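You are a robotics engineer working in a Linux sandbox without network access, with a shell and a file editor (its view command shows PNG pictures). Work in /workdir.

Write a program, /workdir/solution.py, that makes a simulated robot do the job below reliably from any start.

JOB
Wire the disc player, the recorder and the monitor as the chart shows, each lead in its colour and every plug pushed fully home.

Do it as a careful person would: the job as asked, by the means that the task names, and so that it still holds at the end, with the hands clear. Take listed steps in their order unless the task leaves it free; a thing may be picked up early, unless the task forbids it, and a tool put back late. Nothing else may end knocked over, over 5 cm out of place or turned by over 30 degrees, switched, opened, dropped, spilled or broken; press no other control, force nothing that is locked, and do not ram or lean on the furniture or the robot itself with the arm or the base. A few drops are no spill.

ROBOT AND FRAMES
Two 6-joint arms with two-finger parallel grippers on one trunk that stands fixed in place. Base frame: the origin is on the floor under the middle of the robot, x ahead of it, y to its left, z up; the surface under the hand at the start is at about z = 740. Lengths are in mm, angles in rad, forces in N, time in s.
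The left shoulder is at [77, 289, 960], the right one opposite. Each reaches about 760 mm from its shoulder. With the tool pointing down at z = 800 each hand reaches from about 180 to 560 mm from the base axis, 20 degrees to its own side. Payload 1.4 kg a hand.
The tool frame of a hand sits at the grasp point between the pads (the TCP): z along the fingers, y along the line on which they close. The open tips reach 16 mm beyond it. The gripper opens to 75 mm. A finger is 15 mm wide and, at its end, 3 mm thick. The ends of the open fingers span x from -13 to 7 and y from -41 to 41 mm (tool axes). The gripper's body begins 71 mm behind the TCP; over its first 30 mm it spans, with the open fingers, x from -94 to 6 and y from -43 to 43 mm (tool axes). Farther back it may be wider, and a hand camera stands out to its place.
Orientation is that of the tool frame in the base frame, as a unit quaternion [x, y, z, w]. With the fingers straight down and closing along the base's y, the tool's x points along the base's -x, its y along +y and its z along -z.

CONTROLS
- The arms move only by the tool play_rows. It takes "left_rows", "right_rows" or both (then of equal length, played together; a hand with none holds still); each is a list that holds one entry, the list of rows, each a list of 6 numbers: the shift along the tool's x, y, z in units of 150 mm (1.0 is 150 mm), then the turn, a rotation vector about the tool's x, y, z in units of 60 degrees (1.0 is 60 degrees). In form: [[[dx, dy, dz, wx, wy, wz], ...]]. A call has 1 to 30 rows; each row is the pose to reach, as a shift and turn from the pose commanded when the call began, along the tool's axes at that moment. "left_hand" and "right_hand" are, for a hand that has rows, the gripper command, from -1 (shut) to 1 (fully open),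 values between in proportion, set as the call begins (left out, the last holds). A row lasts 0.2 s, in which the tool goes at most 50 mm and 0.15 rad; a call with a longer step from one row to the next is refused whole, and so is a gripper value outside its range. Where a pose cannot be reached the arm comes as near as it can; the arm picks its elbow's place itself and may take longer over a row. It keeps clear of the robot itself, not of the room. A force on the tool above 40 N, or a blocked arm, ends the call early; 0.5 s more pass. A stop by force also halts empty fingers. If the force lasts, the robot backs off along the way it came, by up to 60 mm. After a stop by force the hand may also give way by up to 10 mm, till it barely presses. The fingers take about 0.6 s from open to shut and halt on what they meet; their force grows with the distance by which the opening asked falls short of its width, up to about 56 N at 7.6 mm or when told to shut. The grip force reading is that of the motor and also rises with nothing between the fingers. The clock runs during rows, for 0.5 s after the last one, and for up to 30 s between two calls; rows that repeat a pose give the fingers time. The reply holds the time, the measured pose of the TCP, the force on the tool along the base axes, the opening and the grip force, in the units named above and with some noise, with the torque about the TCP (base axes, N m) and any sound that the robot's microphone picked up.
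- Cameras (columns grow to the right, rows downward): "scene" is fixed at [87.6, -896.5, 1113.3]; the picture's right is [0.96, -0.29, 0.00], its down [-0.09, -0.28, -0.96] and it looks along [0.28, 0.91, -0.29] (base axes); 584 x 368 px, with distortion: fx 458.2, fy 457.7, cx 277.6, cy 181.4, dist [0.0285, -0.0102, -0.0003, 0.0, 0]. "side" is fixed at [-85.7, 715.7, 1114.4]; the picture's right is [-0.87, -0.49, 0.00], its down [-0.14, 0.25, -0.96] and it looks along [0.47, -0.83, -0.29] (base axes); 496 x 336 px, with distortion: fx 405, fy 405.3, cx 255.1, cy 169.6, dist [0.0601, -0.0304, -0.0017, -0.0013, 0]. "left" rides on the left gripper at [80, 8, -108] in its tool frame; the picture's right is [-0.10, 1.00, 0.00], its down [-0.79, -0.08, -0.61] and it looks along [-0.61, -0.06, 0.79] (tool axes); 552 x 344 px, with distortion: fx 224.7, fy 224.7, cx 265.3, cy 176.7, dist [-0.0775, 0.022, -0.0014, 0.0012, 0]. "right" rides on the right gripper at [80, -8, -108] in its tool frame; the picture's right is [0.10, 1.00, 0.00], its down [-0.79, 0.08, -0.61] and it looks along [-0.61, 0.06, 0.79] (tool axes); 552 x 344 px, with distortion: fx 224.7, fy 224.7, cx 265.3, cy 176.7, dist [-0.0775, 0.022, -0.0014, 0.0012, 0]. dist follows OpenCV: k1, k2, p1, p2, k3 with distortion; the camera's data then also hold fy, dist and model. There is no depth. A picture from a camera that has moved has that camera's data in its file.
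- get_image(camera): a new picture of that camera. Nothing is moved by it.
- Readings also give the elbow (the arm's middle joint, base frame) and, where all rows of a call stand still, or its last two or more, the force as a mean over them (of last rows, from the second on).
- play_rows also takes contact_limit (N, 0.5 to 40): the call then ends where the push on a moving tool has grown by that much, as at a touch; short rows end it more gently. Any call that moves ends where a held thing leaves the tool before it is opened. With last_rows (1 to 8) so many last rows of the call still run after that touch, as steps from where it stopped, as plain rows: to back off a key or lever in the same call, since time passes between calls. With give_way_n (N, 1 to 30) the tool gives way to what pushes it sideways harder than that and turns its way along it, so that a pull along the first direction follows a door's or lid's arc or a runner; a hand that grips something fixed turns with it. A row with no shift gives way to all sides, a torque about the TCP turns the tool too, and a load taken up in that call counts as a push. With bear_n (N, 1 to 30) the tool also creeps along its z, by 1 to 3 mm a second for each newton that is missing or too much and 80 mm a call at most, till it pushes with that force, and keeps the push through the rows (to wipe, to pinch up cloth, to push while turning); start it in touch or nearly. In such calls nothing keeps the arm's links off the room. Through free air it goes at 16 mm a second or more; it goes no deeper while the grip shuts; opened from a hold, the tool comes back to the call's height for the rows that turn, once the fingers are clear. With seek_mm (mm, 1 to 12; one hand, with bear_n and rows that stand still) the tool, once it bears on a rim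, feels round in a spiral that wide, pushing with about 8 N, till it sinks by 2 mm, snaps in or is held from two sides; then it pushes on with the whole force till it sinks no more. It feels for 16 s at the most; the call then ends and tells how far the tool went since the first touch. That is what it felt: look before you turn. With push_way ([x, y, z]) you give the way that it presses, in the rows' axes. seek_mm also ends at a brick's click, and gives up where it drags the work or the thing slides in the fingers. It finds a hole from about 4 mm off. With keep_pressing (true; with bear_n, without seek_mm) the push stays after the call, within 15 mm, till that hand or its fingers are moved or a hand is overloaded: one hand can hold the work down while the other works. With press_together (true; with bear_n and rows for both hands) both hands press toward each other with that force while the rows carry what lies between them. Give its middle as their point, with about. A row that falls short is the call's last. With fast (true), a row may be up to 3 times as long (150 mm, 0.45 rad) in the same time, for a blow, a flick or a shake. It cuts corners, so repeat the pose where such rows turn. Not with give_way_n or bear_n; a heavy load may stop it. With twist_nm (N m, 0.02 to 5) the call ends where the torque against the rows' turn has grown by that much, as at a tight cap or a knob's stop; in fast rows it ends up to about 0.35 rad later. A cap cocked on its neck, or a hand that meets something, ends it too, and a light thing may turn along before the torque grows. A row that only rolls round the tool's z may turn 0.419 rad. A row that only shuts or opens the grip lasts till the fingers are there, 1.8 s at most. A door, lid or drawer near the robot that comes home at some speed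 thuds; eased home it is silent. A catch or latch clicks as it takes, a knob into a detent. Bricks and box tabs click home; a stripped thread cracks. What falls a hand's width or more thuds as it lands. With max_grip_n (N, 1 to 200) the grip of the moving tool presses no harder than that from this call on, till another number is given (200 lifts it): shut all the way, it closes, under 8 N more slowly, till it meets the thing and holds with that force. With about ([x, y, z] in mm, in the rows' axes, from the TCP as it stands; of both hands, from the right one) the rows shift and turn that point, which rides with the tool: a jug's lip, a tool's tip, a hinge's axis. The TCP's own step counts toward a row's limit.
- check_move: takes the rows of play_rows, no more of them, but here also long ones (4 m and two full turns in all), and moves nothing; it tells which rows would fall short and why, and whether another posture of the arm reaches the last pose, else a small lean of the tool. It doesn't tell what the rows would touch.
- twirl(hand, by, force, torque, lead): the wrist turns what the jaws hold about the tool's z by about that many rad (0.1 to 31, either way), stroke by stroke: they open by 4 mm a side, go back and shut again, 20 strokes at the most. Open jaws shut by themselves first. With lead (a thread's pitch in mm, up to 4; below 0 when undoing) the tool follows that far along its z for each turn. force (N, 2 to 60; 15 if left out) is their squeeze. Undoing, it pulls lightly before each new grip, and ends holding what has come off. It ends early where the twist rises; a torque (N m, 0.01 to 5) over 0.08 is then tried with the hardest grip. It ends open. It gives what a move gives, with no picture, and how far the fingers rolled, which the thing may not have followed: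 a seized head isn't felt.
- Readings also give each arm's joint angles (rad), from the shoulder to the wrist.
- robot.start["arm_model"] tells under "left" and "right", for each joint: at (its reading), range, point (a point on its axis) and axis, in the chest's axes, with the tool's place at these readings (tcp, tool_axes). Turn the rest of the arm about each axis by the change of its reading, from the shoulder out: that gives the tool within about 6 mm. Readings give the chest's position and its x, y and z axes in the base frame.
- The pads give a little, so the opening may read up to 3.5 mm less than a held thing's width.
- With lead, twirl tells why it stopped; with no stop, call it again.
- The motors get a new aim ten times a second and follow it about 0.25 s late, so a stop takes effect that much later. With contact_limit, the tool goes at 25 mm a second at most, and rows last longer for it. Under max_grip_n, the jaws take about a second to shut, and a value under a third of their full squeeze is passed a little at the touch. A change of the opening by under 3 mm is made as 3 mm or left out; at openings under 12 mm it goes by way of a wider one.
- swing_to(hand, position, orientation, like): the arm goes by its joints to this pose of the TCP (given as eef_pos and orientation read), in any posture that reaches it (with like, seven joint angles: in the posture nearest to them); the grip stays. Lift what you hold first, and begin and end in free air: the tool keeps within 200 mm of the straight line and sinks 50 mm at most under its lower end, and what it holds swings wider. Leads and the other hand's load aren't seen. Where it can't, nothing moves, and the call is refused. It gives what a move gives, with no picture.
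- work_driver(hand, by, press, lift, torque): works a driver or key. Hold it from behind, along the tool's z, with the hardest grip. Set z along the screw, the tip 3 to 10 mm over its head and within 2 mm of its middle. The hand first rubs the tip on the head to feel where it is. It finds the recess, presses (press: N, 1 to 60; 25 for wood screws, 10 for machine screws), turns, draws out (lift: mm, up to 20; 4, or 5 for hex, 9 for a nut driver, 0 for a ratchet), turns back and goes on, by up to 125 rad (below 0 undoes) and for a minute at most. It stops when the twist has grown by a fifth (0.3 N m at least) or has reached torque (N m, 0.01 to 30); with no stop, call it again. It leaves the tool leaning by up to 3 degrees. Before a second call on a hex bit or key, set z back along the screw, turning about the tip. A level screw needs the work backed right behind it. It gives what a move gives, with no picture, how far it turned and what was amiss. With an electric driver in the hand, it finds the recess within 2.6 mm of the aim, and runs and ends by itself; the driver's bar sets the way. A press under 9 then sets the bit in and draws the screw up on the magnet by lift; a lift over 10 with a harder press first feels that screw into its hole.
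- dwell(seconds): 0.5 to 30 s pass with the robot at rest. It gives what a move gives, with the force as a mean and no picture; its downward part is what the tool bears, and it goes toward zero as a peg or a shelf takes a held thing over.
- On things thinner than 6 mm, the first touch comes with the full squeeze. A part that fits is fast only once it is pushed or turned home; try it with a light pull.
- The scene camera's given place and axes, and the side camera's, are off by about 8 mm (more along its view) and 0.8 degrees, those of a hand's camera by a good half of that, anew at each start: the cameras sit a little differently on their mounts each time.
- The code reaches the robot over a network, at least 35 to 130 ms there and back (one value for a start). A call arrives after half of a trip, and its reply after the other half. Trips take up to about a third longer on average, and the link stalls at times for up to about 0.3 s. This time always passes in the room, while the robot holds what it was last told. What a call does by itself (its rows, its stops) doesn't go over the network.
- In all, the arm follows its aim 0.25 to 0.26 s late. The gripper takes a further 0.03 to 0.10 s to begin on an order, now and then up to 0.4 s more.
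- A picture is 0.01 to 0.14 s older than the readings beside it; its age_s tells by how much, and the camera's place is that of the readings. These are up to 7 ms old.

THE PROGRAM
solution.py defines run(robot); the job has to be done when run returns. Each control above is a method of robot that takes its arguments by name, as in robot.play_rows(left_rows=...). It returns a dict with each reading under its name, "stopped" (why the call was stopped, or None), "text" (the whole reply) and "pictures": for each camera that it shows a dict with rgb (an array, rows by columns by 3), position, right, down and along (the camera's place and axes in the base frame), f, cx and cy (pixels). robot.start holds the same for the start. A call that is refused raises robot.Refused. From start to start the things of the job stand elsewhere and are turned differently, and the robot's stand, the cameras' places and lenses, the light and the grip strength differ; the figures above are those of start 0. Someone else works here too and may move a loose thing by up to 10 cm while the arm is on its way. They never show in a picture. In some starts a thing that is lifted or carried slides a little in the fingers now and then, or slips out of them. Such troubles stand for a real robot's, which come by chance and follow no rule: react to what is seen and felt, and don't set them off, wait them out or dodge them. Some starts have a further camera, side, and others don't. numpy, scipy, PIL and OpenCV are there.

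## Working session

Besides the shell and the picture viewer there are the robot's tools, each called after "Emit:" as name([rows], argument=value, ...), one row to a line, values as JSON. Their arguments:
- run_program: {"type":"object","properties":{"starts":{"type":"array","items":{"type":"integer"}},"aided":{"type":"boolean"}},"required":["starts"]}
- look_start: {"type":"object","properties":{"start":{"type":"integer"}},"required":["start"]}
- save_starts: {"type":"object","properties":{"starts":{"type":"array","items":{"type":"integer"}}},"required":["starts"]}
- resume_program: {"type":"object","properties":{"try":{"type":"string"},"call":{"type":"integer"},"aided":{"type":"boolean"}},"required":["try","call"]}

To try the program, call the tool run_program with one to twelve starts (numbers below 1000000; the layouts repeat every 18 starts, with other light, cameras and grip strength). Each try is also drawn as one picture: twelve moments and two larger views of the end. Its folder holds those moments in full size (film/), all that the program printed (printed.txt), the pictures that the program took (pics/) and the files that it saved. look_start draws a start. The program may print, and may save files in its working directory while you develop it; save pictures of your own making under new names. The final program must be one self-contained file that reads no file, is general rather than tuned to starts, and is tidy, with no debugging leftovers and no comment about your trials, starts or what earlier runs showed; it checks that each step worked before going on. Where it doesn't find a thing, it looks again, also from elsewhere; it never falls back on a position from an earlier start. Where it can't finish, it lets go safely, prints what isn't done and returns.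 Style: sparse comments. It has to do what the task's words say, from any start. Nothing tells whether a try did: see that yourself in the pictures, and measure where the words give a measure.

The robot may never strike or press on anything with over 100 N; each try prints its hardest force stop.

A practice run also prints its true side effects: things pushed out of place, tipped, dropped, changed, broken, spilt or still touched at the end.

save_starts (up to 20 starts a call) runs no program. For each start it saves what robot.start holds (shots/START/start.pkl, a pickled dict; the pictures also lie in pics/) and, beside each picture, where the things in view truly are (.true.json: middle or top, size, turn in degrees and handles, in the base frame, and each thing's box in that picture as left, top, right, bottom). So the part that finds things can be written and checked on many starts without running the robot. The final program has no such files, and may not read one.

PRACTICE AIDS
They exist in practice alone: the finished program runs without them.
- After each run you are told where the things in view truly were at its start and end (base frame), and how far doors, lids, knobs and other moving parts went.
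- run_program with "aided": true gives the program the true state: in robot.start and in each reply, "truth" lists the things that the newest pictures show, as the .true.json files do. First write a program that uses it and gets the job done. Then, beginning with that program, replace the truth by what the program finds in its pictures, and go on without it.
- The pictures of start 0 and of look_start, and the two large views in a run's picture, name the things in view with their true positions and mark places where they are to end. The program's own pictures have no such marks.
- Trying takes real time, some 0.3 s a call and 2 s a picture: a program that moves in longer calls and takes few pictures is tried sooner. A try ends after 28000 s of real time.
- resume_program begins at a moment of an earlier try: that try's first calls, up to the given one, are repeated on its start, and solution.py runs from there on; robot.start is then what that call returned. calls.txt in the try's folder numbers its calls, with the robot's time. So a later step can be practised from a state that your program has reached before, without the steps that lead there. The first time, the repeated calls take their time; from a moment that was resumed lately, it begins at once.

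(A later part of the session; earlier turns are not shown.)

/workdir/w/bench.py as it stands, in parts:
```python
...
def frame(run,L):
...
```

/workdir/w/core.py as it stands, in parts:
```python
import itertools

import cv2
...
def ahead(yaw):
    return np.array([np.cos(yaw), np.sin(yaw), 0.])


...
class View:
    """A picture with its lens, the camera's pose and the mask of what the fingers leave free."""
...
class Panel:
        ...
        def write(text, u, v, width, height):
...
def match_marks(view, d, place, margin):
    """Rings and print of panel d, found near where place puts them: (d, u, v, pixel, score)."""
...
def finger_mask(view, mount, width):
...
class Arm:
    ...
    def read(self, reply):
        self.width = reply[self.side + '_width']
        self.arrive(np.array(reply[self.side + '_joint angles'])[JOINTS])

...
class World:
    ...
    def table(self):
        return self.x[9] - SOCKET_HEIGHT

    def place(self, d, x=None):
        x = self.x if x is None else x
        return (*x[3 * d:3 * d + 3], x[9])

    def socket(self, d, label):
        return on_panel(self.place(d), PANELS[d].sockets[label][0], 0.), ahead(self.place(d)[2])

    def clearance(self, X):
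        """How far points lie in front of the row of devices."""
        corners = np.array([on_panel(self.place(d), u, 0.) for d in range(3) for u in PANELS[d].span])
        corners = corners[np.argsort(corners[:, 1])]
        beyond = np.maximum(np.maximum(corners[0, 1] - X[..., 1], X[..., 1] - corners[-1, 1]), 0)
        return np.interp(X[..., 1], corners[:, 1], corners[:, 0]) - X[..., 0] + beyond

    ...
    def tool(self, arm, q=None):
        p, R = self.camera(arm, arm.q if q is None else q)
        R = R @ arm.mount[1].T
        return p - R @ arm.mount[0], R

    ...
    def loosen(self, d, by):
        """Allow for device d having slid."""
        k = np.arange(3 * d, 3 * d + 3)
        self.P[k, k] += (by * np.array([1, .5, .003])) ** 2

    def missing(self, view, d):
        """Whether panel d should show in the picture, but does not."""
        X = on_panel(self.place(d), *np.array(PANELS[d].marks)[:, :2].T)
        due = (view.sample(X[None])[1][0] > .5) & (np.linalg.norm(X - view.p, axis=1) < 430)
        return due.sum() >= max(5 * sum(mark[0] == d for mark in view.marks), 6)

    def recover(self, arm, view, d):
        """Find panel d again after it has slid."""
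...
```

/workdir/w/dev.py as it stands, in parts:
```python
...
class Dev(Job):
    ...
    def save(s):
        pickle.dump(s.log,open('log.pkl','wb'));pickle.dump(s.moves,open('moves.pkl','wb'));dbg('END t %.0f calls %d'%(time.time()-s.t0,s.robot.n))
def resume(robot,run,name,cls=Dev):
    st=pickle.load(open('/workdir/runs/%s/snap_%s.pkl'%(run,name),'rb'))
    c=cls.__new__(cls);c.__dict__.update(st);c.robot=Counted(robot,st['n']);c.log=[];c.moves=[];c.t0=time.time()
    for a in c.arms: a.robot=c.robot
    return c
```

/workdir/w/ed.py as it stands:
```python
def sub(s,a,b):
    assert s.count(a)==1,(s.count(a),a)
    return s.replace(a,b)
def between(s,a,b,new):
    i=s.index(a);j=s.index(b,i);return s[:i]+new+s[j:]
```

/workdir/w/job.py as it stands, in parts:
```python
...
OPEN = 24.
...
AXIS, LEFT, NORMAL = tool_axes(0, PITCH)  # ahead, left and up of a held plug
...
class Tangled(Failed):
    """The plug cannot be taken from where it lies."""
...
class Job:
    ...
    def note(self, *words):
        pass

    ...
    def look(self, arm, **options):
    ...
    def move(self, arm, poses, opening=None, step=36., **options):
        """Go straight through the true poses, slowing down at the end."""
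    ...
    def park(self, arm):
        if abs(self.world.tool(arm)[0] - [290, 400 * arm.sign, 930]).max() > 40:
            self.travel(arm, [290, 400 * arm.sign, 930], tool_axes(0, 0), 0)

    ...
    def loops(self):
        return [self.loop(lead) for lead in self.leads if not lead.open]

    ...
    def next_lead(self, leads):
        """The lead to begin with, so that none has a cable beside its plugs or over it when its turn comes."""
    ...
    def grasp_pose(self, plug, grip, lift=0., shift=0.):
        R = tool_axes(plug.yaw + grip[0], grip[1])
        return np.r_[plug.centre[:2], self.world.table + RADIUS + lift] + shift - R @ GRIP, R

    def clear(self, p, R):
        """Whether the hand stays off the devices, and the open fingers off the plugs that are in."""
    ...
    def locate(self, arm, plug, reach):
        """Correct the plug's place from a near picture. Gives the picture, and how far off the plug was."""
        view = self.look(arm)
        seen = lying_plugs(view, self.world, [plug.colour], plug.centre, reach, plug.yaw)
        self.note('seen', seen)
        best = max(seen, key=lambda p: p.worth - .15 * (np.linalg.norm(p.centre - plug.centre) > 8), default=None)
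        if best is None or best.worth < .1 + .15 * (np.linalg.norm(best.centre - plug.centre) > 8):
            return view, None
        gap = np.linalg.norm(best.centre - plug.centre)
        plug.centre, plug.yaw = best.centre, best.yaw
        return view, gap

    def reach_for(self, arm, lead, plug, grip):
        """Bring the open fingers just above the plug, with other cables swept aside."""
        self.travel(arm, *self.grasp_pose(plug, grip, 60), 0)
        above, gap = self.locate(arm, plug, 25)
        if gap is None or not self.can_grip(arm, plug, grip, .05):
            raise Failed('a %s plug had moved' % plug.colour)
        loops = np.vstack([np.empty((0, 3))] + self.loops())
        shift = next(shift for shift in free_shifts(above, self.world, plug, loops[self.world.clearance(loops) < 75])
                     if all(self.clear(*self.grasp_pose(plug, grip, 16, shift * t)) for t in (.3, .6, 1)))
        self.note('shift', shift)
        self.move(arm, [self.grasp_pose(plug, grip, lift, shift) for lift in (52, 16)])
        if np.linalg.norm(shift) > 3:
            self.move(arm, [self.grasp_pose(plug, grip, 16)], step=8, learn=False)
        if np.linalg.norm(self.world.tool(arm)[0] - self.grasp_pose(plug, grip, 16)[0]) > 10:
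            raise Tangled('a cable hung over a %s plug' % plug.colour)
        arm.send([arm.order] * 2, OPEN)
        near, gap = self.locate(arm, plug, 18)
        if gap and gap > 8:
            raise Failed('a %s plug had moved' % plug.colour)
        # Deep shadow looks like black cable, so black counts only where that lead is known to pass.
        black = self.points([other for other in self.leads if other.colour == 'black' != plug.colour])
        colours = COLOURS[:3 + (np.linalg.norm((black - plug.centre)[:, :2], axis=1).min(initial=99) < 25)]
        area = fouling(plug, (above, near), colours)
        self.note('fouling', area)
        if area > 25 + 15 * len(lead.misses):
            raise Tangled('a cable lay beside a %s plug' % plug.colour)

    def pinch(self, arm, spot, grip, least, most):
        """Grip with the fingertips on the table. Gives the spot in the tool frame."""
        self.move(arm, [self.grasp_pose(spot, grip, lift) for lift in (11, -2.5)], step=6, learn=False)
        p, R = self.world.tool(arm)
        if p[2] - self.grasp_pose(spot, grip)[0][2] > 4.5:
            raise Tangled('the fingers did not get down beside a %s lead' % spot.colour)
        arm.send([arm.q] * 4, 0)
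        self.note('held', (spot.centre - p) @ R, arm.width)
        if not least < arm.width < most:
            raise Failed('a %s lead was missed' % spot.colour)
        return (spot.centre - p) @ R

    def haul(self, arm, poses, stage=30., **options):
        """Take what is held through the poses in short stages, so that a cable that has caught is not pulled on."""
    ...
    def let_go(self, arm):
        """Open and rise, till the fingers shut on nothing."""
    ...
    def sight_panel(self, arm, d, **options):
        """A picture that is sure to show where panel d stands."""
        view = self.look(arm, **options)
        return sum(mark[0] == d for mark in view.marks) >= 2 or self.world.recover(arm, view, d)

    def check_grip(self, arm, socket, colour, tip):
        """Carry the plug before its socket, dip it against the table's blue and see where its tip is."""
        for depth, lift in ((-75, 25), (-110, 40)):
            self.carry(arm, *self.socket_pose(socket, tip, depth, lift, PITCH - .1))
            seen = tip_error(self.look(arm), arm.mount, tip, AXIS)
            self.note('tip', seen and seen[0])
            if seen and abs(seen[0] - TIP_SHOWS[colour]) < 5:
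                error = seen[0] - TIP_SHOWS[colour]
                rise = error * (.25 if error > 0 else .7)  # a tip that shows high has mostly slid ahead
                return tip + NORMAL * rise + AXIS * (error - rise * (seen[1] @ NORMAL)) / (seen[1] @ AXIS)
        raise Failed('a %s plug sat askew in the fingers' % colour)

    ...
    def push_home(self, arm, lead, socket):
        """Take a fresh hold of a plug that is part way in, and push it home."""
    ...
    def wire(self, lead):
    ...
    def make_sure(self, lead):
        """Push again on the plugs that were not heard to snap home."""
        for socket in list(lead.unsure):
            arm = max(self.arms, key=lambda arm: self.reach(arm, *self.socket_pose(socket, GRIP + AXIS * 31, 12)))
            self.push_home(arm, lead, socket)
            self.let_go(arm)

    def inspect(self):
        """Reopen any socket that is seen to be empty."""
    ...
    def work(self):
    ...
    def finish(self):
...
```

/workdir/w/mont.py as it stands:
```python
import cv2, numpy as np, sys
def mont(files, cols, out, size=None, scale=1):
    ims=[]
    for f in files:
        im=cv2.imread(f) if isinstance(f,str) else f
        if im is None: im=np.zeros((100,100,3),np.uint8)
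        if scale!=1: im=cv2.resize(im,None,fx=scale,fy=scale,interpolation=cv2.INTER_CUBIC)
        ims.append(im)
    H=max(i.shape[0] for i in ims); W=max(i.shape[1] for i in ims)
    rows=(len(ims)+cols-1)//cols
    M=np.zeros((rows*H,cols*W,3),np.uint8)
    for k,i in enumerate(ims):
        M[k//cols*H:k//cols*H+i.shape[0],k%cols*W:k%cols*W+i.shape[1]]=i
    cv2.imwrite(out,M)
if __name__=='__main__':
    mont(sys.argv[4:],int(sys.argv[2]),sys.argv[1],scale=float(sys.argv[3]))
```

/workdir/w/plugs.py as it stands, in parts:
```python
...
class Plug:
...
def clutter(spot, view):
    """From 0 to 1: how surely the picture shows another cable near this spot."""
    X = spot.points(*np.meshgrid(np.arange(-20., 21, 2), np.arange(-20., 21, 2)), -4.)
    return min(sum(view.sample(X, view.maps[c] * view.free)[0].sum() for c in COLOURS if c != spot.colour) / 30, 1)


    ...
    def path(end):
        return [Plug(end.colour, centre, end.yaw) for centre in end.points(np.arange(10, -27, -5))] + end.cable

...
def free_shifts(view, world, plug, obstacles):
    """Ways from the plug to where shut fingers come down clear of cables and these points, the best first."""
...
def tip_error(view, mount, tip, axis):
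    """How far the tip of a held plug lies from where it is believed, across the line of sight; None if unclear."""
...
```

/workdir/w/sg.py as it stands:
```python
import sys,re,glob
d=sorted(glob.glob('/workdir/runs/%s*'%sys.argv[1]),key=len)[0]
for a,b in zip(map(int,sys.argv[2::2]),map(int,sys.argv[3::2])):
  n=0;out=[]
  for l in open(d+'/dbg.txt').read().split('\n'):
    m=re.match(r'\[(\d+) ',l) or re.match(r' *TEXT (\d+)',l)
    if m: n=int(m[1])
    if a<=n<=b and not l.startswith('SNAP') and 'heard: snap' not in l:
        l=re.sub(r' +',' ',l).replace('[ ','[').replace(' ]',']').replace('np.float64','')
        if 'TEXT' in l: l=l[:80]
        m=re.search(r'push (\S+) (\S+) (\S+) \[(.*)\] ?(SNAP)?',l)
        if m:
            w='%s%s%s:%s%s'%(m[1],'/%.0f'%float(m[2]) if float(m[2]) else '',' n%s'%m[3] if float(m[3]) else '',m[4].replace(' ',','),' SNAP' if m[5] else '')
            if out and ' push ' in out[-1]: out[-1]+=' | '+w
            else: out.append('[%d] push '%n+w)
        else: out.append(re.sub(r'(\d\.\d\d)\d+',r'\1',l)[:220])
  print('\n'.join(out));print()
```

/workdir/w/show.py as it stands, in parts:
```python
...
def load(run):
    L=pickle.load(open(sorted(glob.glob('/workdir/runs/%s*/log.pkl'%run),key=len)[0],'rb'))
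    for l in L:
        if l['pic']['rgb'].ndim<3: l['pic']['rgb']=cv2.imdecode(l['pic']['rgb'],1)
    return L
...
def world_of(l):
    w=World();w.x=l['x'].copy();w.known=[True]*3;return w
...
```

```bash
cd /workdir/w; sed -n 420,720p job.py; cat dev.py; cat stub.py; cat merge.py; cat ed.py; cat rep.py
```

```text
                    misses.append(self.felt(arm, socket, tip))
            self.note('aim', *misses)
            if np.linalg.norm(misses[-1][1:]) < 1.3:
                return
        if np.linalg.norm(misses[-1][1:]) > 5:
            raise Tangled('a cable caught')

    def press(self, arm, socket, tip, force, depth=None, down=0., nods=None):
        """Push along the socket, and down, which keeps the device from sliding. With nods, the plug is rocked."""
        way = self.world.socket(*socket)[1]
        push = (way * force - UP * down) / 1000
        depth = self.felt(arm, socket, tip, push)[0] if depth is None else depth
        depth += np.copysign(4, force)
        orders = []
        for k, nod in enumerate(nods or (0, 0)):
            q = self.joints(arm, *self.socket_pose(socket, tip, depth, 0, nod, .03 * (-1) ** k * bool(nods)))
            torque = arm.jacobian(q, tip - AXIS * 5)[:3].T @ push
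            orders.append(q + torque * (1 / STIFFNESS + BENDING))
        if not nods:
            orders += arm.lead(q, self.joints(arm, *self.socket_pose(socket, tip, depth + np.copysign(10, force)), q) - q)
        done = arm.send(orders)
        felt = self.felt(arm, socket, tip, push * done)
        self.note('push', force, down, '%.2f' % min(nods or [0]), felt, 'SNAP' * arm.snapped)
        return felt, done

    def relax(self, arm):
        arm.send([(arm.q + arm.order) / 2, arm.q, arm.q])

    def enter(self, arm, socket, tip):
        """Set the pin into the socket's mouth. Gives how deep it sits, and whether it is in or on the panel."""
        self.creep(arm, socket, tip, *np.linspace(self.felt(arm, socket, tip)[0], 2, 5)[1:])
        first, last = (self.press(arm, socket, tip, force)[0] for force in (3, 7))
        if arm.snapped or (2.5 < last[0] - first[0] and 4 < last[0] < 16 and abs(last[1:]).max() < 4):
            return last[0], True
        self.move(arm, [self.socket_pose(socket, tip, last[0] + 7, -6)], step=4, learn=False)
        self.note('drag', self.felt(arm, socket, tip))
        return last[0], self.felt(arm, socket, tip)[2] > -4.5 and abs(last[1:]).max() < 7 and arm.width > 8

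    def seat(self, arm, socket, tip, depth, due):
        """Rock the plug under a growing push till it snaps home. It should slide freely to the depth due."""
        d, panel = socket[0], PANELS[socket[0]]
        start = self.world.socket(*socket)[0]
        share = 1 - .8 * abs(panel.sockets[socket[1]][0] - np.mean(panel.span)) / np.ptp(panel.span)
        for force in (9, 11, 13, 15, 17, 19, 21, 23, 25):
            if arm.snapped:
                break
            wide = force in (15, 21) or (force == 11 and depth < due)
            down = max(force - share * self.stands[d], 0)
            felt, done = self.press(arm, socket, tip, force, depth, down, WIDE if wide else NARROW)
            if not arm.snapped and (not done or felt[0] > max(depth, due + 3) + 6 or abs(felt[1]) > 5):
                self.relax(arm)
                self.world.loosen(d, 8)
                before = self.world.socket(*socket)[0]
                seen = self.sight_panel(arm, d, doubt=2)
                now = self.world.socket(*socket)[0]
                self.note('slid %.1f' % np.linalg.norm(now - before), seen, self.felt(arm, socket, tip))
                if not seen or np.linalg.norm(now - before) > 4:
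                    self.stands[d] = max(min(self.stands[d], force / share) - 3, 4)
                if not seen or np.linalg.norm(now - start) > 25:
                    break
                felt = self.felt(arm, socket, tip)
            if arm.width < 8 or abs(felt[1:]).max() > 9:
                break
            depth = felt[0]
        self.relax(arm)
        self.world.loosen(d, 3)
        return arm.snapped

    def draw_out(self, arm, socket, tip):
        """Pull lightly. Tells whether the plug came free."""
        depth = self.felt(arm, socket, tip)[0]
        for force in (-1, -3, -5, -7):
            if self.press(arm, socket, tip, force, depth, nods=NARROW[::2])[0][0] < min(depth, 0) - 6:
                break
        self.relax(arm)
        return self.felt(arm, socket, tip)[0] < min(depth, 0) - 3

    def plug_in(self, arm, socket, colour, centre):
        """Tells whether the plug was heard to snap home; if not, it has stuck on the way."""
        for offsets in (((0, 0), (0, 2.2), (1.7, 0), (-1.7, 0)), ((0, 0), (0, -2.2), (0, 4.4))):
            tip = self.check_grip(arm, socket, colour, centre + AXIS * TIP[colour])
            for left, up in offsets:
                aim = tip - LEFT * left - NORMAL * up
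                self.approach(arm, socket, aim)
                self.line_up(arm, socket, aim)
                arm.snapped = False
                depth, inside = self.enter(arm, socket, aim)
                self.note('ENTER', colour, socket, (left, up), '%.1f' % depth, inside)
                if inside and (self.seat(arm, socket, aim, depth, FREE[colour]) or not self.draw_out(arm, socket, aim)):
                    self.note('RESULT', socket, 'heard' if arm.snapped else 'SILENT')
                    return arm.snapped
                self.move(arm, [self.socket_pose(socket, tip, -30)], step=15)
                if arm.width < 8:
                    raise Failed('a %s plug slipped out' % colour)
                if inside or abs(depth) > 9:
                    break
                sight = unit(tip - arm.mount[0])
                tip = tip - sight * depth / (sight @ AXIS)  # the camera cannot tell this error
        raise Failed('a %s plug would not go in' % colour)

    def push_home(self, arm, lead, socket):
        """Take a fresh hold of a plug that is part way in, and push it home."""
        tip, depth = GRIP + AXIS * TIP[lead.colour], FREE[lead.colour] + 2
        self.travel(arm, *self.socket_pose(socket, tip, depth - 15, 40), OPEN)
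        self.sight_panel(arm, socket[0])
        self.move(arm, [self.socket_pose(socket, tip, depth - 4, 18), self.socket_pose(socket, tip, depth)], step=8)
        arm.send([arm.q] * 4, 0)
        arm.snapped = False
        if 8 < arm.width < 13:
            self.seat(arm, socket, tip, self.felt(arm, socket, tip)[0], 0)
        self.note('PUSH HOME', socket, arm.snapped)
        if arm.snapped:
            lead.unsure.remove(socket)

    # ------------------------------------------------------------ the whole

    def trouble(self, lead, spot, others):
        """The cost of gripping here, from what lies near and what has failed here before."""
        return 450 * crowding(spot, others) + 800 * sum(np.linalg.norm(spot.centre - at) < 14 for at in lead.misses)

    def inserting_arms(self, socket):
        return [arm for arm in self.arms if self.reach(arm, *self.socket_pose(socket, GRIP + AXIS * 31, 12)) > 0]

    def holds(self, spot):
        """The arms and grips that can take hold here."""
        arms = sorted(self.arms, key=lambda arm: -arm.sign * spot.centre[1])
        return [(arm, grip) for arm in arms for grip in GRIPS if self.can_grip(arm, spot, grip)]

    def relay(self, lead, plug, socket):
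        """The best way to lay a plug anew: the spot to grip, the arm, the grip, the spot's new place and the plug's."""
        loops, arms = self.loops(), self.inserting_arms(socket)
        others = np.vstack([self.others(lead)] + [p.points(np.arange(-40, 30, 10)) for p in lead.plugs if p is not plug]
                           + [spot - np.outer(range(0, 100, 10), ahead(0)) for spot in self.fixed(lead)])
        moves = []
        for spot in [plug] + plug.cable[3:26:2]:
            if spot is plug:
                ends = [[Plug(plug.colour, self.front_of(lead) + [dx, dy, 0], np.copysign(yaw, plug.yaw))] * 2
                        for dx, dy, yaw in itertools.product((30, 0, -30), range(-300, 301, 30), (0, .7, 1.4))]
            else:
                ends = [trail(plug, spot, -length * ahead(spot.yaw + bend))
                        for length in (45, 80, 115) for bend in np.arange(-3, 4) * .45]
            holds, cost = self.holds(spot), self.trouble(lead, spot, others) + 1.5 * np.linalg.norm(spot.centre - plug.centre)
            cost += 350 * clutter(spot, plug.view)
            for place, result in ends * bool(holds):
                extra = (np.linalg.norm(place.centre - spot.centre) * .6 + self.trouble(lead, result, others)
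                         + 250 * sum(np.linalg.norm(result.centre - at) < 50 for at in lead.laid)
                         - 4 * np.linalg.norm((others - result.centre)[:, :2], axis=1).min(initial=40)
                         + sum(10 * max(np.linalg.norm(p.centre - s) - 220, 0) for s in self.fixed(lead) for p in (place, result))
                         + sum(400 * (within(loop, spot.centre) - within(loop, place.centre)) ** 2
                               + 150 * within(loop, result.centre) for loop in loops))
                moves.append((cost + extra, spot, holds, place, result))
        best = np.inf, None
        for cost, spot, holds, place, result in sorted(moves, key=lambda move: move[0]):
            if cost > best[0]:
                break
            hold = next((hold for hold in holds if self.can_grip(hold[0], place, hold[1])), None)
            if hold and self.clear(*self.grasp_pose(place, hold[1], shift=(spot.centre - place.centre) / 2)):
                if not any(self.can_grip(arm, result, GRIPS[0]) for arm in arms):
                    cost += 350 if self.clear(*self.grasp_pose(result, GRIPS[0])) else 900
                sprung = Plug(plug.colour, result.centre, plug.yaw)  # a bent cable may turn the plug back
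                if lead.laid and not any(self.can_grip(arm, sprung, GRIPS[0]) for arm in arms):
                    cost += 200
                best = min(best, (cost, (spot, *hold, place, result)), key=lambda b: b[0])
        return best[1]

    def choose(self, lead):
        """The lead's next step, as a method and its arguments."""
        others, options = self.others(lead), []
        for plug, socket in itertools.product(lead.plugs, lead.open):
            cost, spot = 0., self.world.socket(*socket)[0]
            for mate in (p for p in lead.plugs if p is not plug):
                side = 1 if socket == lead.sockets[0] else -1
                beyond = side * (spot[1] - mate.centre[1])
                cost += np.linalg.norm(mate.centre - spot) + 900 * (side * (plug.centre[1] - mate.centre[1]) < 0)
                cost += 600 * (beyond < 45) + 400 * (abs(beyond) < 45 and self.world.clearance(mate.centre) < 100)
            options.append((cost + 1500 + 400 * len(lead.laid), plug, socket, None))
            for arm in self.inserting_arms(socket):
                if self.can_grip(arm, plug, GRIPS[0]):
                    options.append((cost + self.trouble(lead, plug, others) - .05 * arm.sign * spot[1], plug, socket, arm))
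        for _, plug, socket, arm in sorted(options, key=lambda option: option[0]):
            if arm:
                return self.connect, plug, plug, arm, GRIPS[0], socket
            relay = self.relay(lead, plug, socket)
            if relay:
                return self.lay_anew, plug, *relay
        raise Failed('a %s plug lies out of reach' % lead.colour)

    def take(self, lead, plug, arm, grip):
        """Lift a plug off the table. Gives its centre in the tool frame."""
        self.reach_for(arm, lead, plug, grip)
        centre = self.pinch(arm, plug, grip, 8, 13)
        p, R = self.world.tool(arm)
        self.haul(arm, [(p + UP * 25 - ahead(plug.yaw) * 12, R)])
        return centre

    def connect(self, lead, plug, spot, arm, grip, socket):
        centre = self.take(lead, spot, arm, grip)
        if not self.plug_in(arm, socket, lead.colour, GRIP + AXIS * (AXIS @ (centre - GRIP))):
            lead.unsure.append(socket)
        lead.open.remove(socket)
        lead.plugs.remove(plug)
        lead.laid = []

    def lay_anew(self, lead, plug, spot, arm, grip, place, result):
        """Carry the plug to a better place, or draw it there by its cable, keeping low so as to tie no knot."""
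        if spot is plug:
            self.take(lead, plug, arm, grip)
            self.carry(arm, *self.grasp_pose(place, grip, 40))
            self.put_down(arm, place, grip)
        else:
            self.travel(arm, *self.grasp_pose(spot, grip, 16), 0)
            arm.send([arm.order] * 2, OPEN)
            self.pinch(arm, spot, grip, .5, 5)
            shift = place.centre - spot.centre
            self.haul(arm, [self.grasp_pose(trail(plug, spot, shift * t)[0], grip, lift)
                            for t, lift in ((.1, 7), (.4, 7), (.7, 7), (1, 2))], 20., step=12, learn=False)
        plug.centre = result.centre
        lead.laid.append(result.centre)

    def attempt(self, lead, step, plug, spot, arm, grip, *goal):
        try:
            step(lead, plug, spot, arm, grip, *goal)
        except (Failed, self.robot.Refused) as why:
            print('Trying again:', why)
            self.note('FAILED', why)
            lead.misses += [spot.centre] * (1 + isinstance(why, Tangled))
            if 8 < arm.width < 20 and self.world.tool(arm)[0][2] > self.world.table + 30:
                self.put_down(arm, spot, grip)
            for d in range(3):
                self.world.loosen(d, 3)
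        self.let_go(arm)

    def wire(self, lead):
        for _ in range(8):
            if lead.open:
                self.refind(lead)
                choice = self.choose(lead)
                self.note('next', choice[0].__name__, choice[1], choice[2] is not choice[1] and choice[2], choice[3].side, np.degrees(choice[4]), choice[5:])
                self.attempt(lead, *choice)
                self.make_sure(lead)

    def make_sure(self, lead):
        """Push again on the plugs that were not heard to snap home."""
        for socket in list(lead.unsure):
            arm = max(self.arms, key=lambda arm: self.reach(arm, *self.socket_pose(socket, GRIP + AXIS * 31, 12)))
            self.push_home(arm, lead, socket)
            self.let_go(arm)

    def inspect(self):
        """Reopen any socket that is seen to be empty."""
        for y in (-280, -120, 40, 200, 360):
            empty = [mark[:2] for mark in self.scan(0, y).marks if mark[2] == 0 and mark[4] > .82]
            self.note('empty', empty)
            for lead in self.leads:
                for d, label in lead.sockets:
                    if (d, PANELS[d].sockets[label][0]) in empty and (d, label) not in lead.open:
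                        lead.open.append((d, label))
                        lead.unsure = [socket for socket in lead.unsure if socket != (d, label)]
                        lead.plugs.append(Plug(lead.colour, self.front_of(lead)))

    def work(self):
        self.survey()
        self.find_leads()
        for _ in range(3):
            waiting = [lead for lead in self.leads if lead.open or lead.unsure]
            while waiting:
                lead = self.next_lead(waiting)
                waiting.remove(lead)
                try:
                    self.make_sure(lead)
                    self.wire(lead)
                except Failed as why:
                    print('Put off:', why)
                    self.note('PUT OFF', why)
            self.inspect()
            if not any(lead.open or lead.unsure for lead in self.leads):
                break

    def finish(self):
        for lead in self.leads:
            for d, label in lead.open:
                print('Not done: no %s plug in %s of the %s' % (lead.colour, label, PANELS[d].name.lower()))
            for d, label in lead.unsure:
                print('Not done: the plug in %s of the %s may not be home' % (label, PANELS[d].name.lower()))
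        for arm in self.arms:
            try:
                self.park(arm)
            except (Failed, self.robot.Refused) as why:
                print('Not done:', why)


def run(robot):
    job = Job(robot)
    try:
        job.work()
    except (Failed, robot.Refused) as why:
        print('Stopped:', why)
    finally:
        job.finish()
import sys,time,pickle,traceback,builtins
sys.path.insert(0,'/workdir/w')
import job
from job import *
np.set_printoptions(precision=1,suppress=True,linewidth=200)
rad=np.radians
Plug.__repr__=lambda p:'<%s %.0f %.0f %.0f° w%.2f>'%(p.colour,p.centre[0],p.centre[1],np.degrees(p.yaw),p.worth)
_dbg=[]
def dbg(*a):
    if not _dbg: _dbg.append(open('dbg.txt','w'))
    _dbg[0].write(' '.join(str(x) for x in a)+'\n');_dbg[0].flush()
class Cap(Exception): pass
class Counted:
    cap=750
    def __init__(s,r,n=0): s.r=r;s.n=n;s.start=r.start;s.Refused=r.Refused;s.truth=None;s.moves=[]
    def __getattr__(s,k):
        f=getattr(s.r,k)
        def g(**kw):
            s.n+=1
            if s.n>s.cap: raise Cap()
            r=f(**kw)
            if k=='get_image': s.last=r
            extra=[l for l in r.get('text','').split('\n') if ('out of reach' in l or not l.startswith(('left','right','time','chest','stops so far'))) and k!='get_image']
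            if extra or r.get('stopped'): dbg('   TEXT',s.n,r.get('stopped'),extra)
            return r
        return g
class Dev(Job):
    def __init__(s,robot):
        s.log=[];s.moves=[];s.t0=time.time();Job.__init__(s,Counted(robot))
    def note(s,*w): dbg('[%d #%d]'%(s.robot.n,len(s.log)-1),*w)
    def look(s,a,**kw):
        w=s.world;b=w.camera(a,a.q);v=Job.look(s,a,**kw);r=s.robot.last;f=sys._getframe(1).f_code.co_name
        pic=dict(r['pictures'][a.side]);pic['rgb']=cv2.imencode('.png',pic['rgb'])[1]
        jump=v.p+140*v.R[:,2]-b[0]-140*b[1][:,2]
        s.log.append(dict(side=a.side,tag=f,pic=pic,q=a.q,order=a.order,play=a.play,width=a.width,pose=(v.p,v.R),mount=a.mount,x=w.x.copy(),truth=r.get('truth'),tool=w.tool(a),n=s.robot.n,marks=len(v.marks),jump=jump,lead=getattr(s,'now',None)))
        if np.linalg.norm(jump)>8 or len(v.marks)<3: s.note('   look',f,a.side,len(v.marks),'jump',jump)
        return v
    def move(s,a,poses,*x,**kw):
        q0=a.q;ok=Job.move(s,a,poses,*x,**kw);p,R=s.world.tool(a)
        s.moves.append(dict(side=a.side,q0=q0,q=a.q,order=a.order,target=s.joints(a,*poses[-1]),lag=a.lag.copy(),err=p-poses[-1][0],kw=kw,tag=sys._getframe(1).f_code.co_name,slack=a.slack(a.q)))
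        if np.linalg.norm(p-poses[-1][0])>7: s.note('   move',a.side,poses[-1][0],'err',p-poses[-1][0])
        return ok
    def wire(s,lead):
        if not lead.open: return
        s.now=lead.colour;s.snap('lead%d'%s.leads.index(lead));s.note('==== lead',lead.colour,lead.sockets,'t %.0f'%(time.time()-s.t0));return Job.wire(s,lead)
    def refind(s,lead):
        s.cur=lead;s.snap('p%d'%s.robot.n);return Job.refind(s,lead)
    def true(s,arm,socket,*w):
        T=s.robot.get_image(camera=arm.side).get('truth') or [];spot=s.world.socket(*socket)[0]
        T=[t for t in T if t['name']==s.now+' plug' and t['centre'][2]>760]
        if not T: return
        t=min(T,key=lambda t:np.linalg.norm(np.array(t['centre'])-spot))
        s.note('   true',*w,t['centre'],'tilt',t['tilt']-90,'yaw',t['yaw']+90)
    def enter(s,arm,socket,tip):
        r=Job.enter(s,arm,socket,tip)
        if not r[1] or r[0]<4: s.true(arm,socket)
        return r
    def connect(s,lead,plug,spot,arm,grip,socket):
        Job.connect(s,lead,plug,spot,arm,grip,socket);s.after=socket
    def let_go(s,arm):
        Job.let_go(s,arm)
        if getattr(s,'after',None): s.after=None;s.look(arm)
    def snap(s,name):
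        dbg('SNAP',name,'call',s.robot.n)
        for a in s.arms: a.robot=None
        vs=[(p,p.view) for l in s.leads for p in l.plugs]
        for p,_ in vs: p.view=None
        pickle.dump({**{k:v for k,v in s.__dict__.items() if k not in('robot','log','moves')},'n':s.robot.n},open('snap_%s.pkl'%name,'wb'))
        for a in s.arms: a.robot=s.robot
        for p,v in vs: p.view=v
    def save(s):
        pickle.dump(s.log,open('log.pkl','wb'));pickle.dump(s.moves,open('moves.pkl','wb'));dbg('END t %.0f calls %d'%(time.time()-s.t0,s.robot.n))
def resume(robot,run,name,cls=Dev):
    st=pickle.load(open('/workdir/runs/%s/snap_%s.pkl'%(run,name),'rb'))
    c=cls.__new__(cls);c.__dict__.update(st);c.robot=Counted(robot,st['n']);c.log=[];c.moves=[];c.t0=time.time()
    for a in c.arms: a.robot=c.robot
    return c
import sys; sys.path.insert(0,'/workdir/w')
from dev import *
def run(robot):
    c=Dev(robot)
    try: c.work();c.finish()
    except (Failed,Cap) as why: print('Stopped',repr(why))
    finally: c.save()
import re
parts=[open('/workdir/w/%s.py'%n).read() for n in ('core','plugs','job')]
parts[1]=parts[1].replace('from core import *\n\n','')
parts[2]=parts[2].replace('from plugs import *\n','').replace('from scipy.optimize import linear_sum_assignment\n\n','')
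parts[0]=parts[0].replace('import least_squares','import least_squares, linear_sum_assignment')
s='\n\n'.join(parts)
s=s.replace('    def note(self, *words):\n        pass\n\n','')
s=re.sub(r'^ *self\.note\(.*\n','',s,flags=re.M)
compile(s,'solution.py','exec')
open('/workdir/w/merged.py','w').write(s)
print(len(s.split('\n')),'lines')
def sub(s,a,b):
    assert s.count(a)==1,(s.count(a),a)
    return s.replace(a,b)
def between(s,a,b,new):
    i=s.index(a);j=s.index(b,i);return s[:i]+new+s[j:]
import sys,re,glob
for d in sorted(glob.glob('/workdir/runs/%s*'%sys.argv[1])):
    try: t=open(d+'/dbg.txt').read()
    except: continue
    ok=len(re.findall('RESULT.*heard',t));print('=====',d.split('/')[-1],'heard',ok,re.findall('END.*',t),'F',' '.join(re.findall(r'push (\S+) .*SNAP',t)))
    for l in t.split('\n'):
        if re.search('FAILED|PUT OFF|SILENT|stopped in|thud|lay_anew|out of reach|RECOVER|slid|ENTER.*False|PUSH HOME|STILL',l): print('  ',re.sub(r' +',' ',l)[:170])
```

```bash
cd /workdir; ls runs | tail -20; ls runs/052_start26 | head -30; cat runs/052_start26/printed.txt; head -5 runs/052_start26/calls.txt; cat w/t35.py; cat w/show.py; df -h /workdir | tail -1; nproc
```

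```text
049_start31
049_start32
050_start35
050_start43
050_start49
050_start50
051_start18
051_start19
051_start21
051_start22
051_start23
051_start67
052_start26
052_start27
052_start28
052_start29
052_start30
052_start33
052_start34
052_start38
calls.txt
dbg.txt
film
film.png
log.pkl
moves.pkl
pics
printed.txt
snap_lead0.pkl
snap_lead1.pkl
snap_lead2.pkl
snap_lead3.pkl
snap_lead4.pkl
snap_lead5.pkl
snap_p100.pkl
snap_p134.pkl
snap_p165.pkl
snap_p177.pkl
snap_p211.pkl
snap_p246.pkl
snap_p25.pkl
snap_p279.pkl
snap_p318.pkl
snap_p348.pkl
snap_p358.pkl
snap_p369.pkl
snap_p378.pkl
snap_p390.pkl
snap_p452.pkl
snap_p484.pkl
Trying again: the fingers did not get down beside a yellow lead
Trying again: a yellow plug had moved
Trying again: the fingers did not get down beside a yellow lead
Trying again: a yellow lead was missed
Trying again: a cable lay beside a white plug
Trying again: a cable caught
Trying again: a cable caught
Trying again: a cable caught
Trying again: a cable caught
Trying again: a cable caught
Trying again: a cable caught
Trying again: a cable caught
Trying again: a cable caught
1 3.9 s play_rows
2 3.9 s get_image
3 10.7 s play_rows
4 10.7 s get_image
5 16.7 s play_rows
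from show import *
import re,job_v6
def case(run,n,L):
    j=Dev.__new__(Dev);j.__dict__.update(pickle.load(open('/workdir/runs/%s/snap_p%d.pkl'%(run,n),'rb')));j.note=lambda *a:None
    it=iter([l for l in L if l['n']>n and l['tag']=='scan']);j.scan=lambda x,y:view_of(next(it))
    Job.refind(j,j.cur);out=[]
    for cls in (job_v6.Job,Job):
        j.relay=lambda *a:cls.relay(j,*a);t=time.time();out.append(j.choose(j.cur))
    c=out[1];v=c[1].view;im=np.clip(v.rgb[...,::-1]*1.2,0,255).astype(np.uint8).copy()
    px=lambda X:tuple(np.round(v.pixels(X)).astype(int).tolist())
    for c,col in zip(out,((255,0,255),(0,255,0))):
        if c[0].__name__=='lay_anew':
            cv2.circle(im,px(c[2].centre),6,col,1);cv2.line(im,px(c[2].centre),px(c[5].centre),col,1);cv2.line(im,px(c[6].points(-20.)),px(c[6].points(20.)),col,2)
    im=cv2.resize(im[::-1,::-1][60:344,80:480],None,fx=1.1,fy=1.1);cv2.putText(im,'%s %d t%.0f'%(run[-2:],n,time.time()-t),(4,16),0,.55,(0,255,0),1);return im
ims=[]
for run,ns in eval(sys.argv[1]).items():
    L=load(run);S=sorted(int(re.findall(r'_p(\d+)',f)[0]) for f in glob.glob('/workdir/runs/%s/snap_p*.pkl'%run))
    for n in ns: ims.append(case(run,max(s for s in S if s<n),L))
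mont(ims,4,'a.png')
import sys;sys.path.insert(0,'/workdir/w')
from dev import *
from mont import mont
import glob
def load(run):
    L=pickle.load(open(sorted(glob.glob('/workdir/runs/%s*/log.pkl'%run),key=len)[0],'rb'))
    for l in L:
        if l['pic']['rgb'].ndim<3: l['pic']['rgb']=cv2.imdecode(l['pic']['rgb'],1)
    return L
def view_of(l):
    v=View(l['pic']);v.p,v.R=l['pose'];v.free=finger_mask(v,l['mount'],l['width']);v.maps=colour_maps(v);return v
def world_of(l):
    w=World();w.x=l['x'].copy();w.known=[True]*3;return w
NEAR=(156,90,416,290)
def show(run,sel,cols=3,crop=None,scale=1,out='/workdir/w/a.png',gain=1.2):
    L=load(run);ims=[]
    for i,l in enumerate(L):
        if not (sel(i,l) if callable(sel) else i in sel): continue
        im=l['pic']['rgb'][::-1,::-1,::-1]
        if crop: im=im[crop[1]:crop[3],crop[0]:crop[2]]
        im=cv2.resize(np.clip(im*gain,0,255).astype(np.uint8),None,fx=scale,fy=scale,interpolation=cv2.INTER_CUBIC)
        cv2.putText(im,'%d %s %s'%(i,l['side'][0],l['tag']),(4,16),0,.55,(0,255,0),1);ims.append(im)
    mont(ims,cols,out)
/dev/vda        252G  6.5G   75G   8% /
2
```

```bash
cd /workdir; grep -h "RECOVER" runs/05[0-2]*/dbg.txt | head -20; grep -c "had moved" runs/05[0-2]*/dbg.txt; grep -h "FAILED" runs/05[0-2]*/dbg.txt | sed 's/.*FAILED//' | sed 's/yellow\|white\|red\|black//' | sort | uniq -c | sort -rn; grep -h END runs/05[0-2]*/dbg.txt
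```

```text
[155 #38] RECOVER 0 True (np.float64(536.189729940789), np.float64(352.1805116368315), np.float64(0.07043988403148906), np.float64(785.301799792726))
[155 #38] RECOVER 1 True (np.float64(508.35281679731014), np.float64(193.3990543426339), np.float64(-0.05023297428210475), np.float64(785.3034864574638))
[220 #52] RECOVER 0 False (np.float64(536.3517315356376), np.float64(353.0550092042355), np.float64(0.0701302116503191), np.float64(785.3428906031743))
[231 #53] RECOVER 0 True (np.float64(550.9029367838617), np.float64(340.7135336913034), np.float64(0.14613368151890915), np.float64(785.3508243672691))
[231 #53] RECOVER 1 True (np.float64(508.609899591317), np.float64(193.86452268219634), np.float64(-0.05035296905036321), np.float64(785.3503376364768))
[458 #98] RECOVER 1 True (np.float64(515.7290846950103), np.float64(105.36602193630739), np.float64(0.08075604049274047), np.float64(785.6694446095388))
[458 #98] RECOVER 2 True (np.float64(520.3222809201202), np.float64(-281.6924012837674), np.float64(-0.031442151866554344), np.float64(785.6721773483179))
runs/050_start35/dbg.txt:1
runs/050_start43/dbg.txt:3
runs/050_start49/dbg.txt:0
runs/050_start50/dbg.txt:0
runs/051_start18/dbg.txt:0
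runs/051_start19/dbg.txt:0
runs/051_start21/dbg.txt:0
runs/051_start22/dbg.txt:0
runs/051_start23/dbg.txt:1
runs/051_start67/dbg.txt:0
runs/052_start26/dbg.txt:1
runs/052_start27/dbg.txt:2
runs/052_start28/dbg.txt:2
runs/052_start29/dbg.txt:1
runs/052_start30/dbg.txt:0
runs/052_start33/dbg.txt:0
runs/052_start34/dbg.txt:1
runs/052_start38/dbg.txt:1
     29  a cable caught
     17  a cable lay beside a  plug
     13  a  plug had moved
     10  the fingers did not get down beside a  lead
      4  a  lead was missed
      2  the disc player was lost from sight
      2  a  plug sat askew in the fingers
      1  a cable hung over a  plug
END t 1267 calls 504
END t 1806 calls 682
END t 2118 calls 751
END t 1344 calls 523
END t 1373 calls 575
END t 1072 calls 460
END t 1071 calls 459
END t 1163 calls 462
END t 1308 calls 519
END t 1351 calls 524
END t 2178 calls 686
END t 1385 calls 532
END t 1925 calls 621
END t 1781 calls 625
END t 1846 calls 637
END t 1388 calls 506
END t 1923 calls 628
END t 1381 calls 507
```

```bash
cd /workdir/w; cat > t36.py <<'EOF'
from show import *
import collections
cnt=collections.Counter();rows=[]
for d in sorted(glob.glob('/workdir/runs/05[12]_*')):
    run=d.split('/')[-1];L=load(run)
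    for i,l in enumerate(L):
        if l['tag']!='check_grip': continue
        v=View(l['pic']);v.p,v.R=l['pose'];v.free=finger_mask(v,l['mount'],l['width']);w=world_of(l)
        v.marks=[m for k in range(3) for m in match_marks(v,k,w.place(k),5)]
        cnt['all']+=1
        for k in range(3):
            if w.missing(v,k): cnt['missing']+=1;rows.append((run,i,k,l['marks'],sum(m[0]==k for m in v.marks)))
print(cnt);print(rows[:40])
EOF
python3 t36.py
```

```text
Counter({'all': 178, 'missing': 5})
[('051_start21', 50, 0, 8, 1), ('052_start28', 51, 0, 1, 1), ('052_start28', 51, 1, 1, 1), ('052_start28', 94, 0, 10, 1), ('052_start33', 93, 0, 11, 1)]
```

```bash
cd /workdir/w; cat > t37.py <<'EOF'
from show import *
import re
for run,i,k in [('051_start21', 50, 0), ('052_start28', 51, 0), ('052_start28', 51, 1), ('052_start28', 94, 0), ('052_start33', 93, 0)]:
    L=load(run);l=L[i];S=sorted(int(re.findall(r'_p(\d+)',f)[0]) for f in glob.glob('/workdir/runs/%s/snap_p*.pkl'%run))
    st=pickle.load(open('/workdir/runs/%s/snap_p%d.pkl'%(run,max(s for s in S if s<l['n'])),'rb'))
    w=st['world'];w.x=l['x'].copy();a=[a for a in st['arms'] if a.side==l['side']][0];a.q=l['q'];a.play=l['play']
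    v=View(l['pic']);v.p,v.R=l['pose'];v.free=finger_mask(v,l['mount'],l['width']);v.marks=[]
    b=np.array(w.place(k));r=w.recover(a,v,k);print(run,i,k,r,np.round((np.array(w.place(k))-b)*[1,1,57,1],1),len(v.marks),l['lead'],l['tool'][0])
EOF
python3 t37.py
```

```text
051_start21 50 0 False [0. 0. 0. 0.] 0 yellow [426.4 275.7 832.8]
052_start28 51 0 True [-6.2 -0.8 -0.1 -0.1] 6 red [465.8  72.9 832.9]
052_start28 51 1 True [-9.  -1.9 -0.3 -0.3] 11 red [465.8  72.9 832.9]
052_start28 94 0 False [0. 0. 0. 0.] 0 yellow [458.9 -63.4 841.4]
052_start33 93 0 False [0. 0. 0. 0.] 0 yellow [438.6   9.5 836.8]
```

```bash
cd /workdir/w; cat > e7.py <<'EOF'
from ed import *
s=open('job.py').read()
s=sub(s,'''        shift = next(shift for shift in free_shifts(above, self.world, plug, loops[self.world.clearance(loops) < 75])
                     if all(self.clear(*self.grasp_pose(plug, grip, 16, shift * t)) for t in (.3, .6, 1)))
''','''        shift = next((shift for shift in free_shifts(above, self.world, plug, loops[self.world.clearance(loops) < 75])
                      if all(self.clear(*self.grasp_pose(plug, grip, 16, shift * t)) for t in (.3, .6, 1))), None)
        if shift is None:
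            raise Tangled('there was no room above a %s plug' % plug.colour)
''')
s=sub(s,'''        """Grip with the fingertips on the table. Gives the spot in the tool frame."""
        self.move(arm, [self.grasp_pose(spot, grip, lift) for lift in (11, -2.5)], step=6, learn=False)
''','''        """Grip with the fingertips on the table. Gives the spot in the tool frame."""
        aside, shifts = ahead(spot.yaw + np.pi / 2), []
        while len(shifts) < 3:  # a hanging cable may hold the open hand to one side
            off = (self.grasp_pose(spot, grip)[0] - self.world.tool(arm)[0]) @ aside
            if abs(off) < (OPEN - most) / 2 - 1:
                break
            shifts.append(np.clip(shifts[-1] + off, -14, 14) if shifts else 0.)
            self.move(arm, [self.grasp_pose(spot, grip, 16, aside * shifts[-1])], step=6, learn=False)
            self.note('CENTRE', off, shifts[-1])
        self.move(arm, [self.grasp_pose(spot, grip, lift, aside * sum(shifts[-1:])) for lift in (11, -2.5)],
                  step=6, learn=False)
''')
s=sub(s,'''            seen = tip_error(self.look(arm), arm.mount, tip, AXIS)
''','''            view = self.look(arm)
            if self.world.missing(view, socket[0]):
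                self.sight_panel(arm, socket[0], doubt=2)
            seen = tip_error(view, arm.mount, tip, AXIS)
''')
s=sub(s,'''            for d in range(3):
                self.world.loosen(d, 3)
        self.let_go(arm)
''','''            for d in range(3):
                self.world.loosen(d, 3)
        finally:
            self.let_go(arm)
''')
s=sub(s,'''            self.push_home(arm, lead, socket)
            self.let_go(arm)
''','''            try:
                self.push_home(arm, lead, socket)
            finally:
                self.let_go(arm)
''')
s=between(s,'''        for _ in range(3):
            waiting''','''    def finish''','''        for _ in range(4):
            waiting = [lead for lead in self.leads if lead.open or lead.unsure]
            while waiting:
                lead = self.next_lead(waiting)
                waiting.remove(lead)
                with self.tolerate('Put off:'):
                    self.make_sure(lead)
                    self.wire(lead)
            with self.tolerate('Not inspected:'):
                self.inspect()
            if not any(lead.open or lead.unsure for lead in self.leads):
                break

''')
s=between(s,'''            try:
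                self.park(arm)''','''XXXX''' if 0 else '''\n\ndef run''','''            with self.tolerate('Not parked:'):
                self.park(arm)
''')
s=between(s,'''    try:
        job.work()''','''        job.finish()''','''    try:
        with job.tolerate('Stopped:'):
            job.work()
    finally:
''')
s=sub(s,'''    def trouble(self, lead, spot, others):''','''    @contextlib.contextmanager
    def tolerate(self, words):
        try:
            yield
        except (Failed, self.robot.Refused) as why:
            print(words, why)
            self.note('PUT OFF', words, why)

    def trouble(self, lead, spot, others):''')
s=sub(s,'''            cost += 350 * clutter(spot, plug.view)
''','''            cost += 350 * clutter(spot, plug.view)
''')
open('job.py','w').write(s)
s=open('plugs.py').read()
s=sub(s,'''near this spot."""
    X = spot''','''near this spot."""
    if view is None:
        return 0.
    X = spot''')
open('plugs.py','w').write(s)
s=open('core.py').read()
s=sub(s,'import itertools\n','import contextlib\nimport itertools\n')
open('core.py','w').write(s)
EOF
python3 e7.py; tail -45 job.py; grep -n "self.note" job.py | wc -l; python3 merge.py; python3 sg.py 052_start26 150 200
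```

```text
        """Reopen any socket that is seen to be empty."""
        for y in (-280, -120, 40, 200, 360):
            empty = [mark[:2] for mark in self.scan(0, y).marks if mark[2] == 0 and mark[4] > .82]
            self.note('empty', empty)
            for lead in self.leads:
                for d, label in lead.sockets:
                    if (d, PANELS[d].sockets[label][0]) in empty and (d, label) not in lead.open:
                        lead.open.append((d, label))
                        lead.unsure = [socket for socket in lead.unsure if socket != (d, label)]
                        lead.plugs.append(Plug(lead.colour, self.front_of(lead)))

    def work(self):
        self.survey()
        self.find_leads()
        for _ in range(4):
            waiting = [lead for lead in self.leads if lead.open or lead.unsure]
            while waiting:
                lead = self.next_lead(waiting)
                waiting.remove(lead)
                with self.tolerate('Put off:'):
                    self.make_sure(lead)
                    self.wire(lead)
            with self.tolerate('Not inspected:'):
                self.inspect()
            if not any(lead.open or lead.unsure for lead in self.leads):
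                break

    def finish(self):
        for lead in self.leads:
            for d, label in lead.open:
                print('Not done: no %s plug in %s of the %s' % (lead.colour, label, PANELS[d].name.lower()))
            for d, label in lead.unsure:
                print('Not done: the plug in %s of the %s may not be home' % (label, PANELS[d].name.lower()))
        for arm in self.arms:
            with self.tolerate('Not parked:'):
                self.park(arm)


def run(robot):
    job = Job(robot)
    try:
        with job.tolerate('Stopped:'):
            job.work()
    finally:
        job.finish()
22
1642 lines
[150 #36] tip -1.0
[155 #38] aim [-6.7 0.1 -0.]
[157] push 3:3.7,0.4,0.2 | 7:6.7,0.3,0.2
[158 #38] ENTER red (1, 'RIGHT IN') (0, 0) 6.7 True
[159] push 9 n-0.10:9.4,0.8,0.9 | 11 n-0.10:12.7,0.2,1. SNAP
[161 #38] RESULT (1, 'RIGHT IN') heard
[165 #39] order [('yellow', 0), ('yellow', 1), ('white', 1), ('black', 1)] 3.90 []
[165 #39] ==== lead yellow ((0, 'VIDEO OUT'), (1, 'VIDEO IN')) t 477
[167 #40] refind [<yellow 473 318 0° w0.69>, <yellow 474 398 -1° w0.69>]
[167 #40] next connect <yellow 473 318 0° w1.39> False left [0. 28.] ((1, 'VIDEO IN'),)
[169 #41] seen [<yellow 472 318 -0° w0.71>]
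[169 #41] shift [-8. 12. 0.]
[173 #42] look locate left 0 jump [-0.1 -0.1 -0.2]
[173 #42] seen [<yellow 477 313 -1° w0.42>]
[173 #42] fouling 0
[174 #42] move left [472.6 313.5 755.1] err [-7.5 16. 13.6]
[174 #42] FAILED the fingers did not get down beside a yellow lead
[179 #43] refind [<yellow 473 398 -0° w0.84>, <yellow 473 318 -1° w0.62>]
[179 #43] next connect <yellow 473 398 -0° w1.02> False left [0. 28.] ((1, 'VIDEO IN'),)
[181 #44] seen [<yellow 472 397 1° w0.71>]
[181 #44] shift [0. 0. 0.]
[184 #45] seen [<yellow 476 397 -0° w0.52>]
[184 #45] fouling 0
[186 #45] held [-1.4 -0.1 12.6] 11.5
[196 #46] tip -1.5
```

```bash
cd /workdir; grep -B6 "did not get down" runs/05[0-2]*/dbg.txt | grep "SNAP p\|did not get\|move " | cut -c1-170; for r in 050_start43 051_start23 052_start29; do ls runs/$r | grep snap_p | tr '\n' ' '; echo; done
cat > solution.py <<'EOF'
import sys; sys.path.insert(0,'/workdir/w')
from dev import *
def run(robot):
    c=resume(robot,'052_start26','p165')
    try: c.wire(c.cur)
    except (Failed,Cap) as why: print('Stopped',repr(why))
    finally: c.save()
EOF
```

```text
runs/050_start43/dbg.txt-[359 #75]    move left [425.4 124.4 774.1] err [-2.3  7.7 -0.9]
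runs/050_start43/dbg.txt-[362 #76]    move left [424.6 122.1 755.3] err [-2.7 18.7 11.7]
runs/050_start43/dbg.txt:[362 #76] FAILED the fingers did not get down beside a red lead
runs/050_start43/dbg.txt-[597 #127]    move left [423.3 109.6 755.9] err [-13.1  -7.9  13.4]
runs/050_start43/dbg.txt:[597 #127] FAILED the fingers did not get down beside a red lead
runs/050_start43/dbg.txt-[611 #131]    move left [426.3 111.2 755.9] err [-12.1  -8.1  13.3]
runs/050_start43/dbg.txt:[611 #131] FAILED the fingers did not get down beside a red lead
runs/050_start49/dbg.txt-[161 #40]    move left [462.9 130.2 754.9] err [ 2.  -2.4  7.3]
runs/050_start49/dbg.txt:[161 #40] FAILED the fingers did not get down beside a red lead
runs/050_start49/dbg.txt-[278 #63]    move left [471.4 187.5 754.8] err [ 2.3  1.4 11.3]
runs/050_start49/dbg.txt:[278 #63] FAILED the fingers did not get down beside a red lead
runs/051_start23/dbg.txt-[417 #96]    move right [ 449.7 -364.6  755. ] err [-5.5 -0.7 11.8]
runs/051_start23/dbg.txt:[417 #96] FAILED the fingers did not get down beside a yellow lead
runs/052_start26/dbg.txt-[174 #42]    move left [472.6 313.5 755.1] err [-7.5 16.  13.6]
runs/052_start26/dbg.txt:[174 #42] FAILED the fingers did not get down beside a yellow lead
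runs/052_start26/dbg.txt-[366 #85]    move right [ 469.7 -136.1  755.5] err [ 6.5 -1.4  7.2]
runs/052_start26/dbg.txt:[366 #85] FAILED the fingers did not get down beside a yellow lead
runs/052_start29/dbg.txt-[434 #95]    move right [ 504.6 -394.1  773.2] err [-5.3 -5.1 -1. ]
runs/052_start29/dbg.txt-[437 #96]    move right [ 505.1 -392.9  754.8] err [ -3.8 -18.   11.7]
runs/052_start29/dbg.txt:[437 #96] FAILED the fingers did not get down beside a yellow lead
runs/052_start34/dbg.txt-[456 #95]    move right [ 462.3 -313.3  754.8] err [6.9 3.2 9.2]
runs/052_start34/dbg.txt:[456 #95] FAILED the fingers did not get down beside a yellow lead
snap_p124.pkl snap_p134.pkl snap_p146.pkl snap_p180.pkl snap_p219.pkl snap_p254.pkl snap_p26.pkl snap_p286.pkl snap_p297.pkl snap_p308.pkl snap_p319.pkl snap_p329.pkl snap_p352.pkl snap_p365.pkl snap_p376.pkl snap_p406.pkl snap_p416.pkl snap_p428.pkl snap_p439.pkl snap_p450.pkl snap_p461.pkl snap_p473.pkl snap_p509.pkl snap_p546.pkl snap_p55.pkl snap_p588.pkl snap_p600.pkl snap_p614.pkl snap_p633.pkl snap_p86.pkl 
snap_p144.pkl snap_p174.pkl snap_p185.pkl snap_p217.pkl snap_p247.pkl snap_p26.pkl snap_p280.pkl snap_p311.pkl snap_p343.pkl snap_p375.pkl snap_p408.pkl snap_p420.pkl snap_p430.pkl snap_p442.pkl snap_p454.pkl snap_p465.pkl snap_p57.pkl snap_p95.pkl 
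snap_p117.pkl snap_p149.pkl snap_p183.pkl snap_p213.pkl snap_p224.pkl snap_p235.pkl snap_p248.pkl snap_p26.pkl snap_p262.pkl snap_p291.pkl snap_p303.pkl snap_p343.pkl snap_p355.pkl snap_p395.pkl snap_p428.pkl snap_p440.pkl snap_p479.pkl snap_p488.pkl snap_p500.pkl snap_p511.pkl snap_p523.pkl snap_p55.pkl snap_p568.pkl snap_p87.pkl 
```

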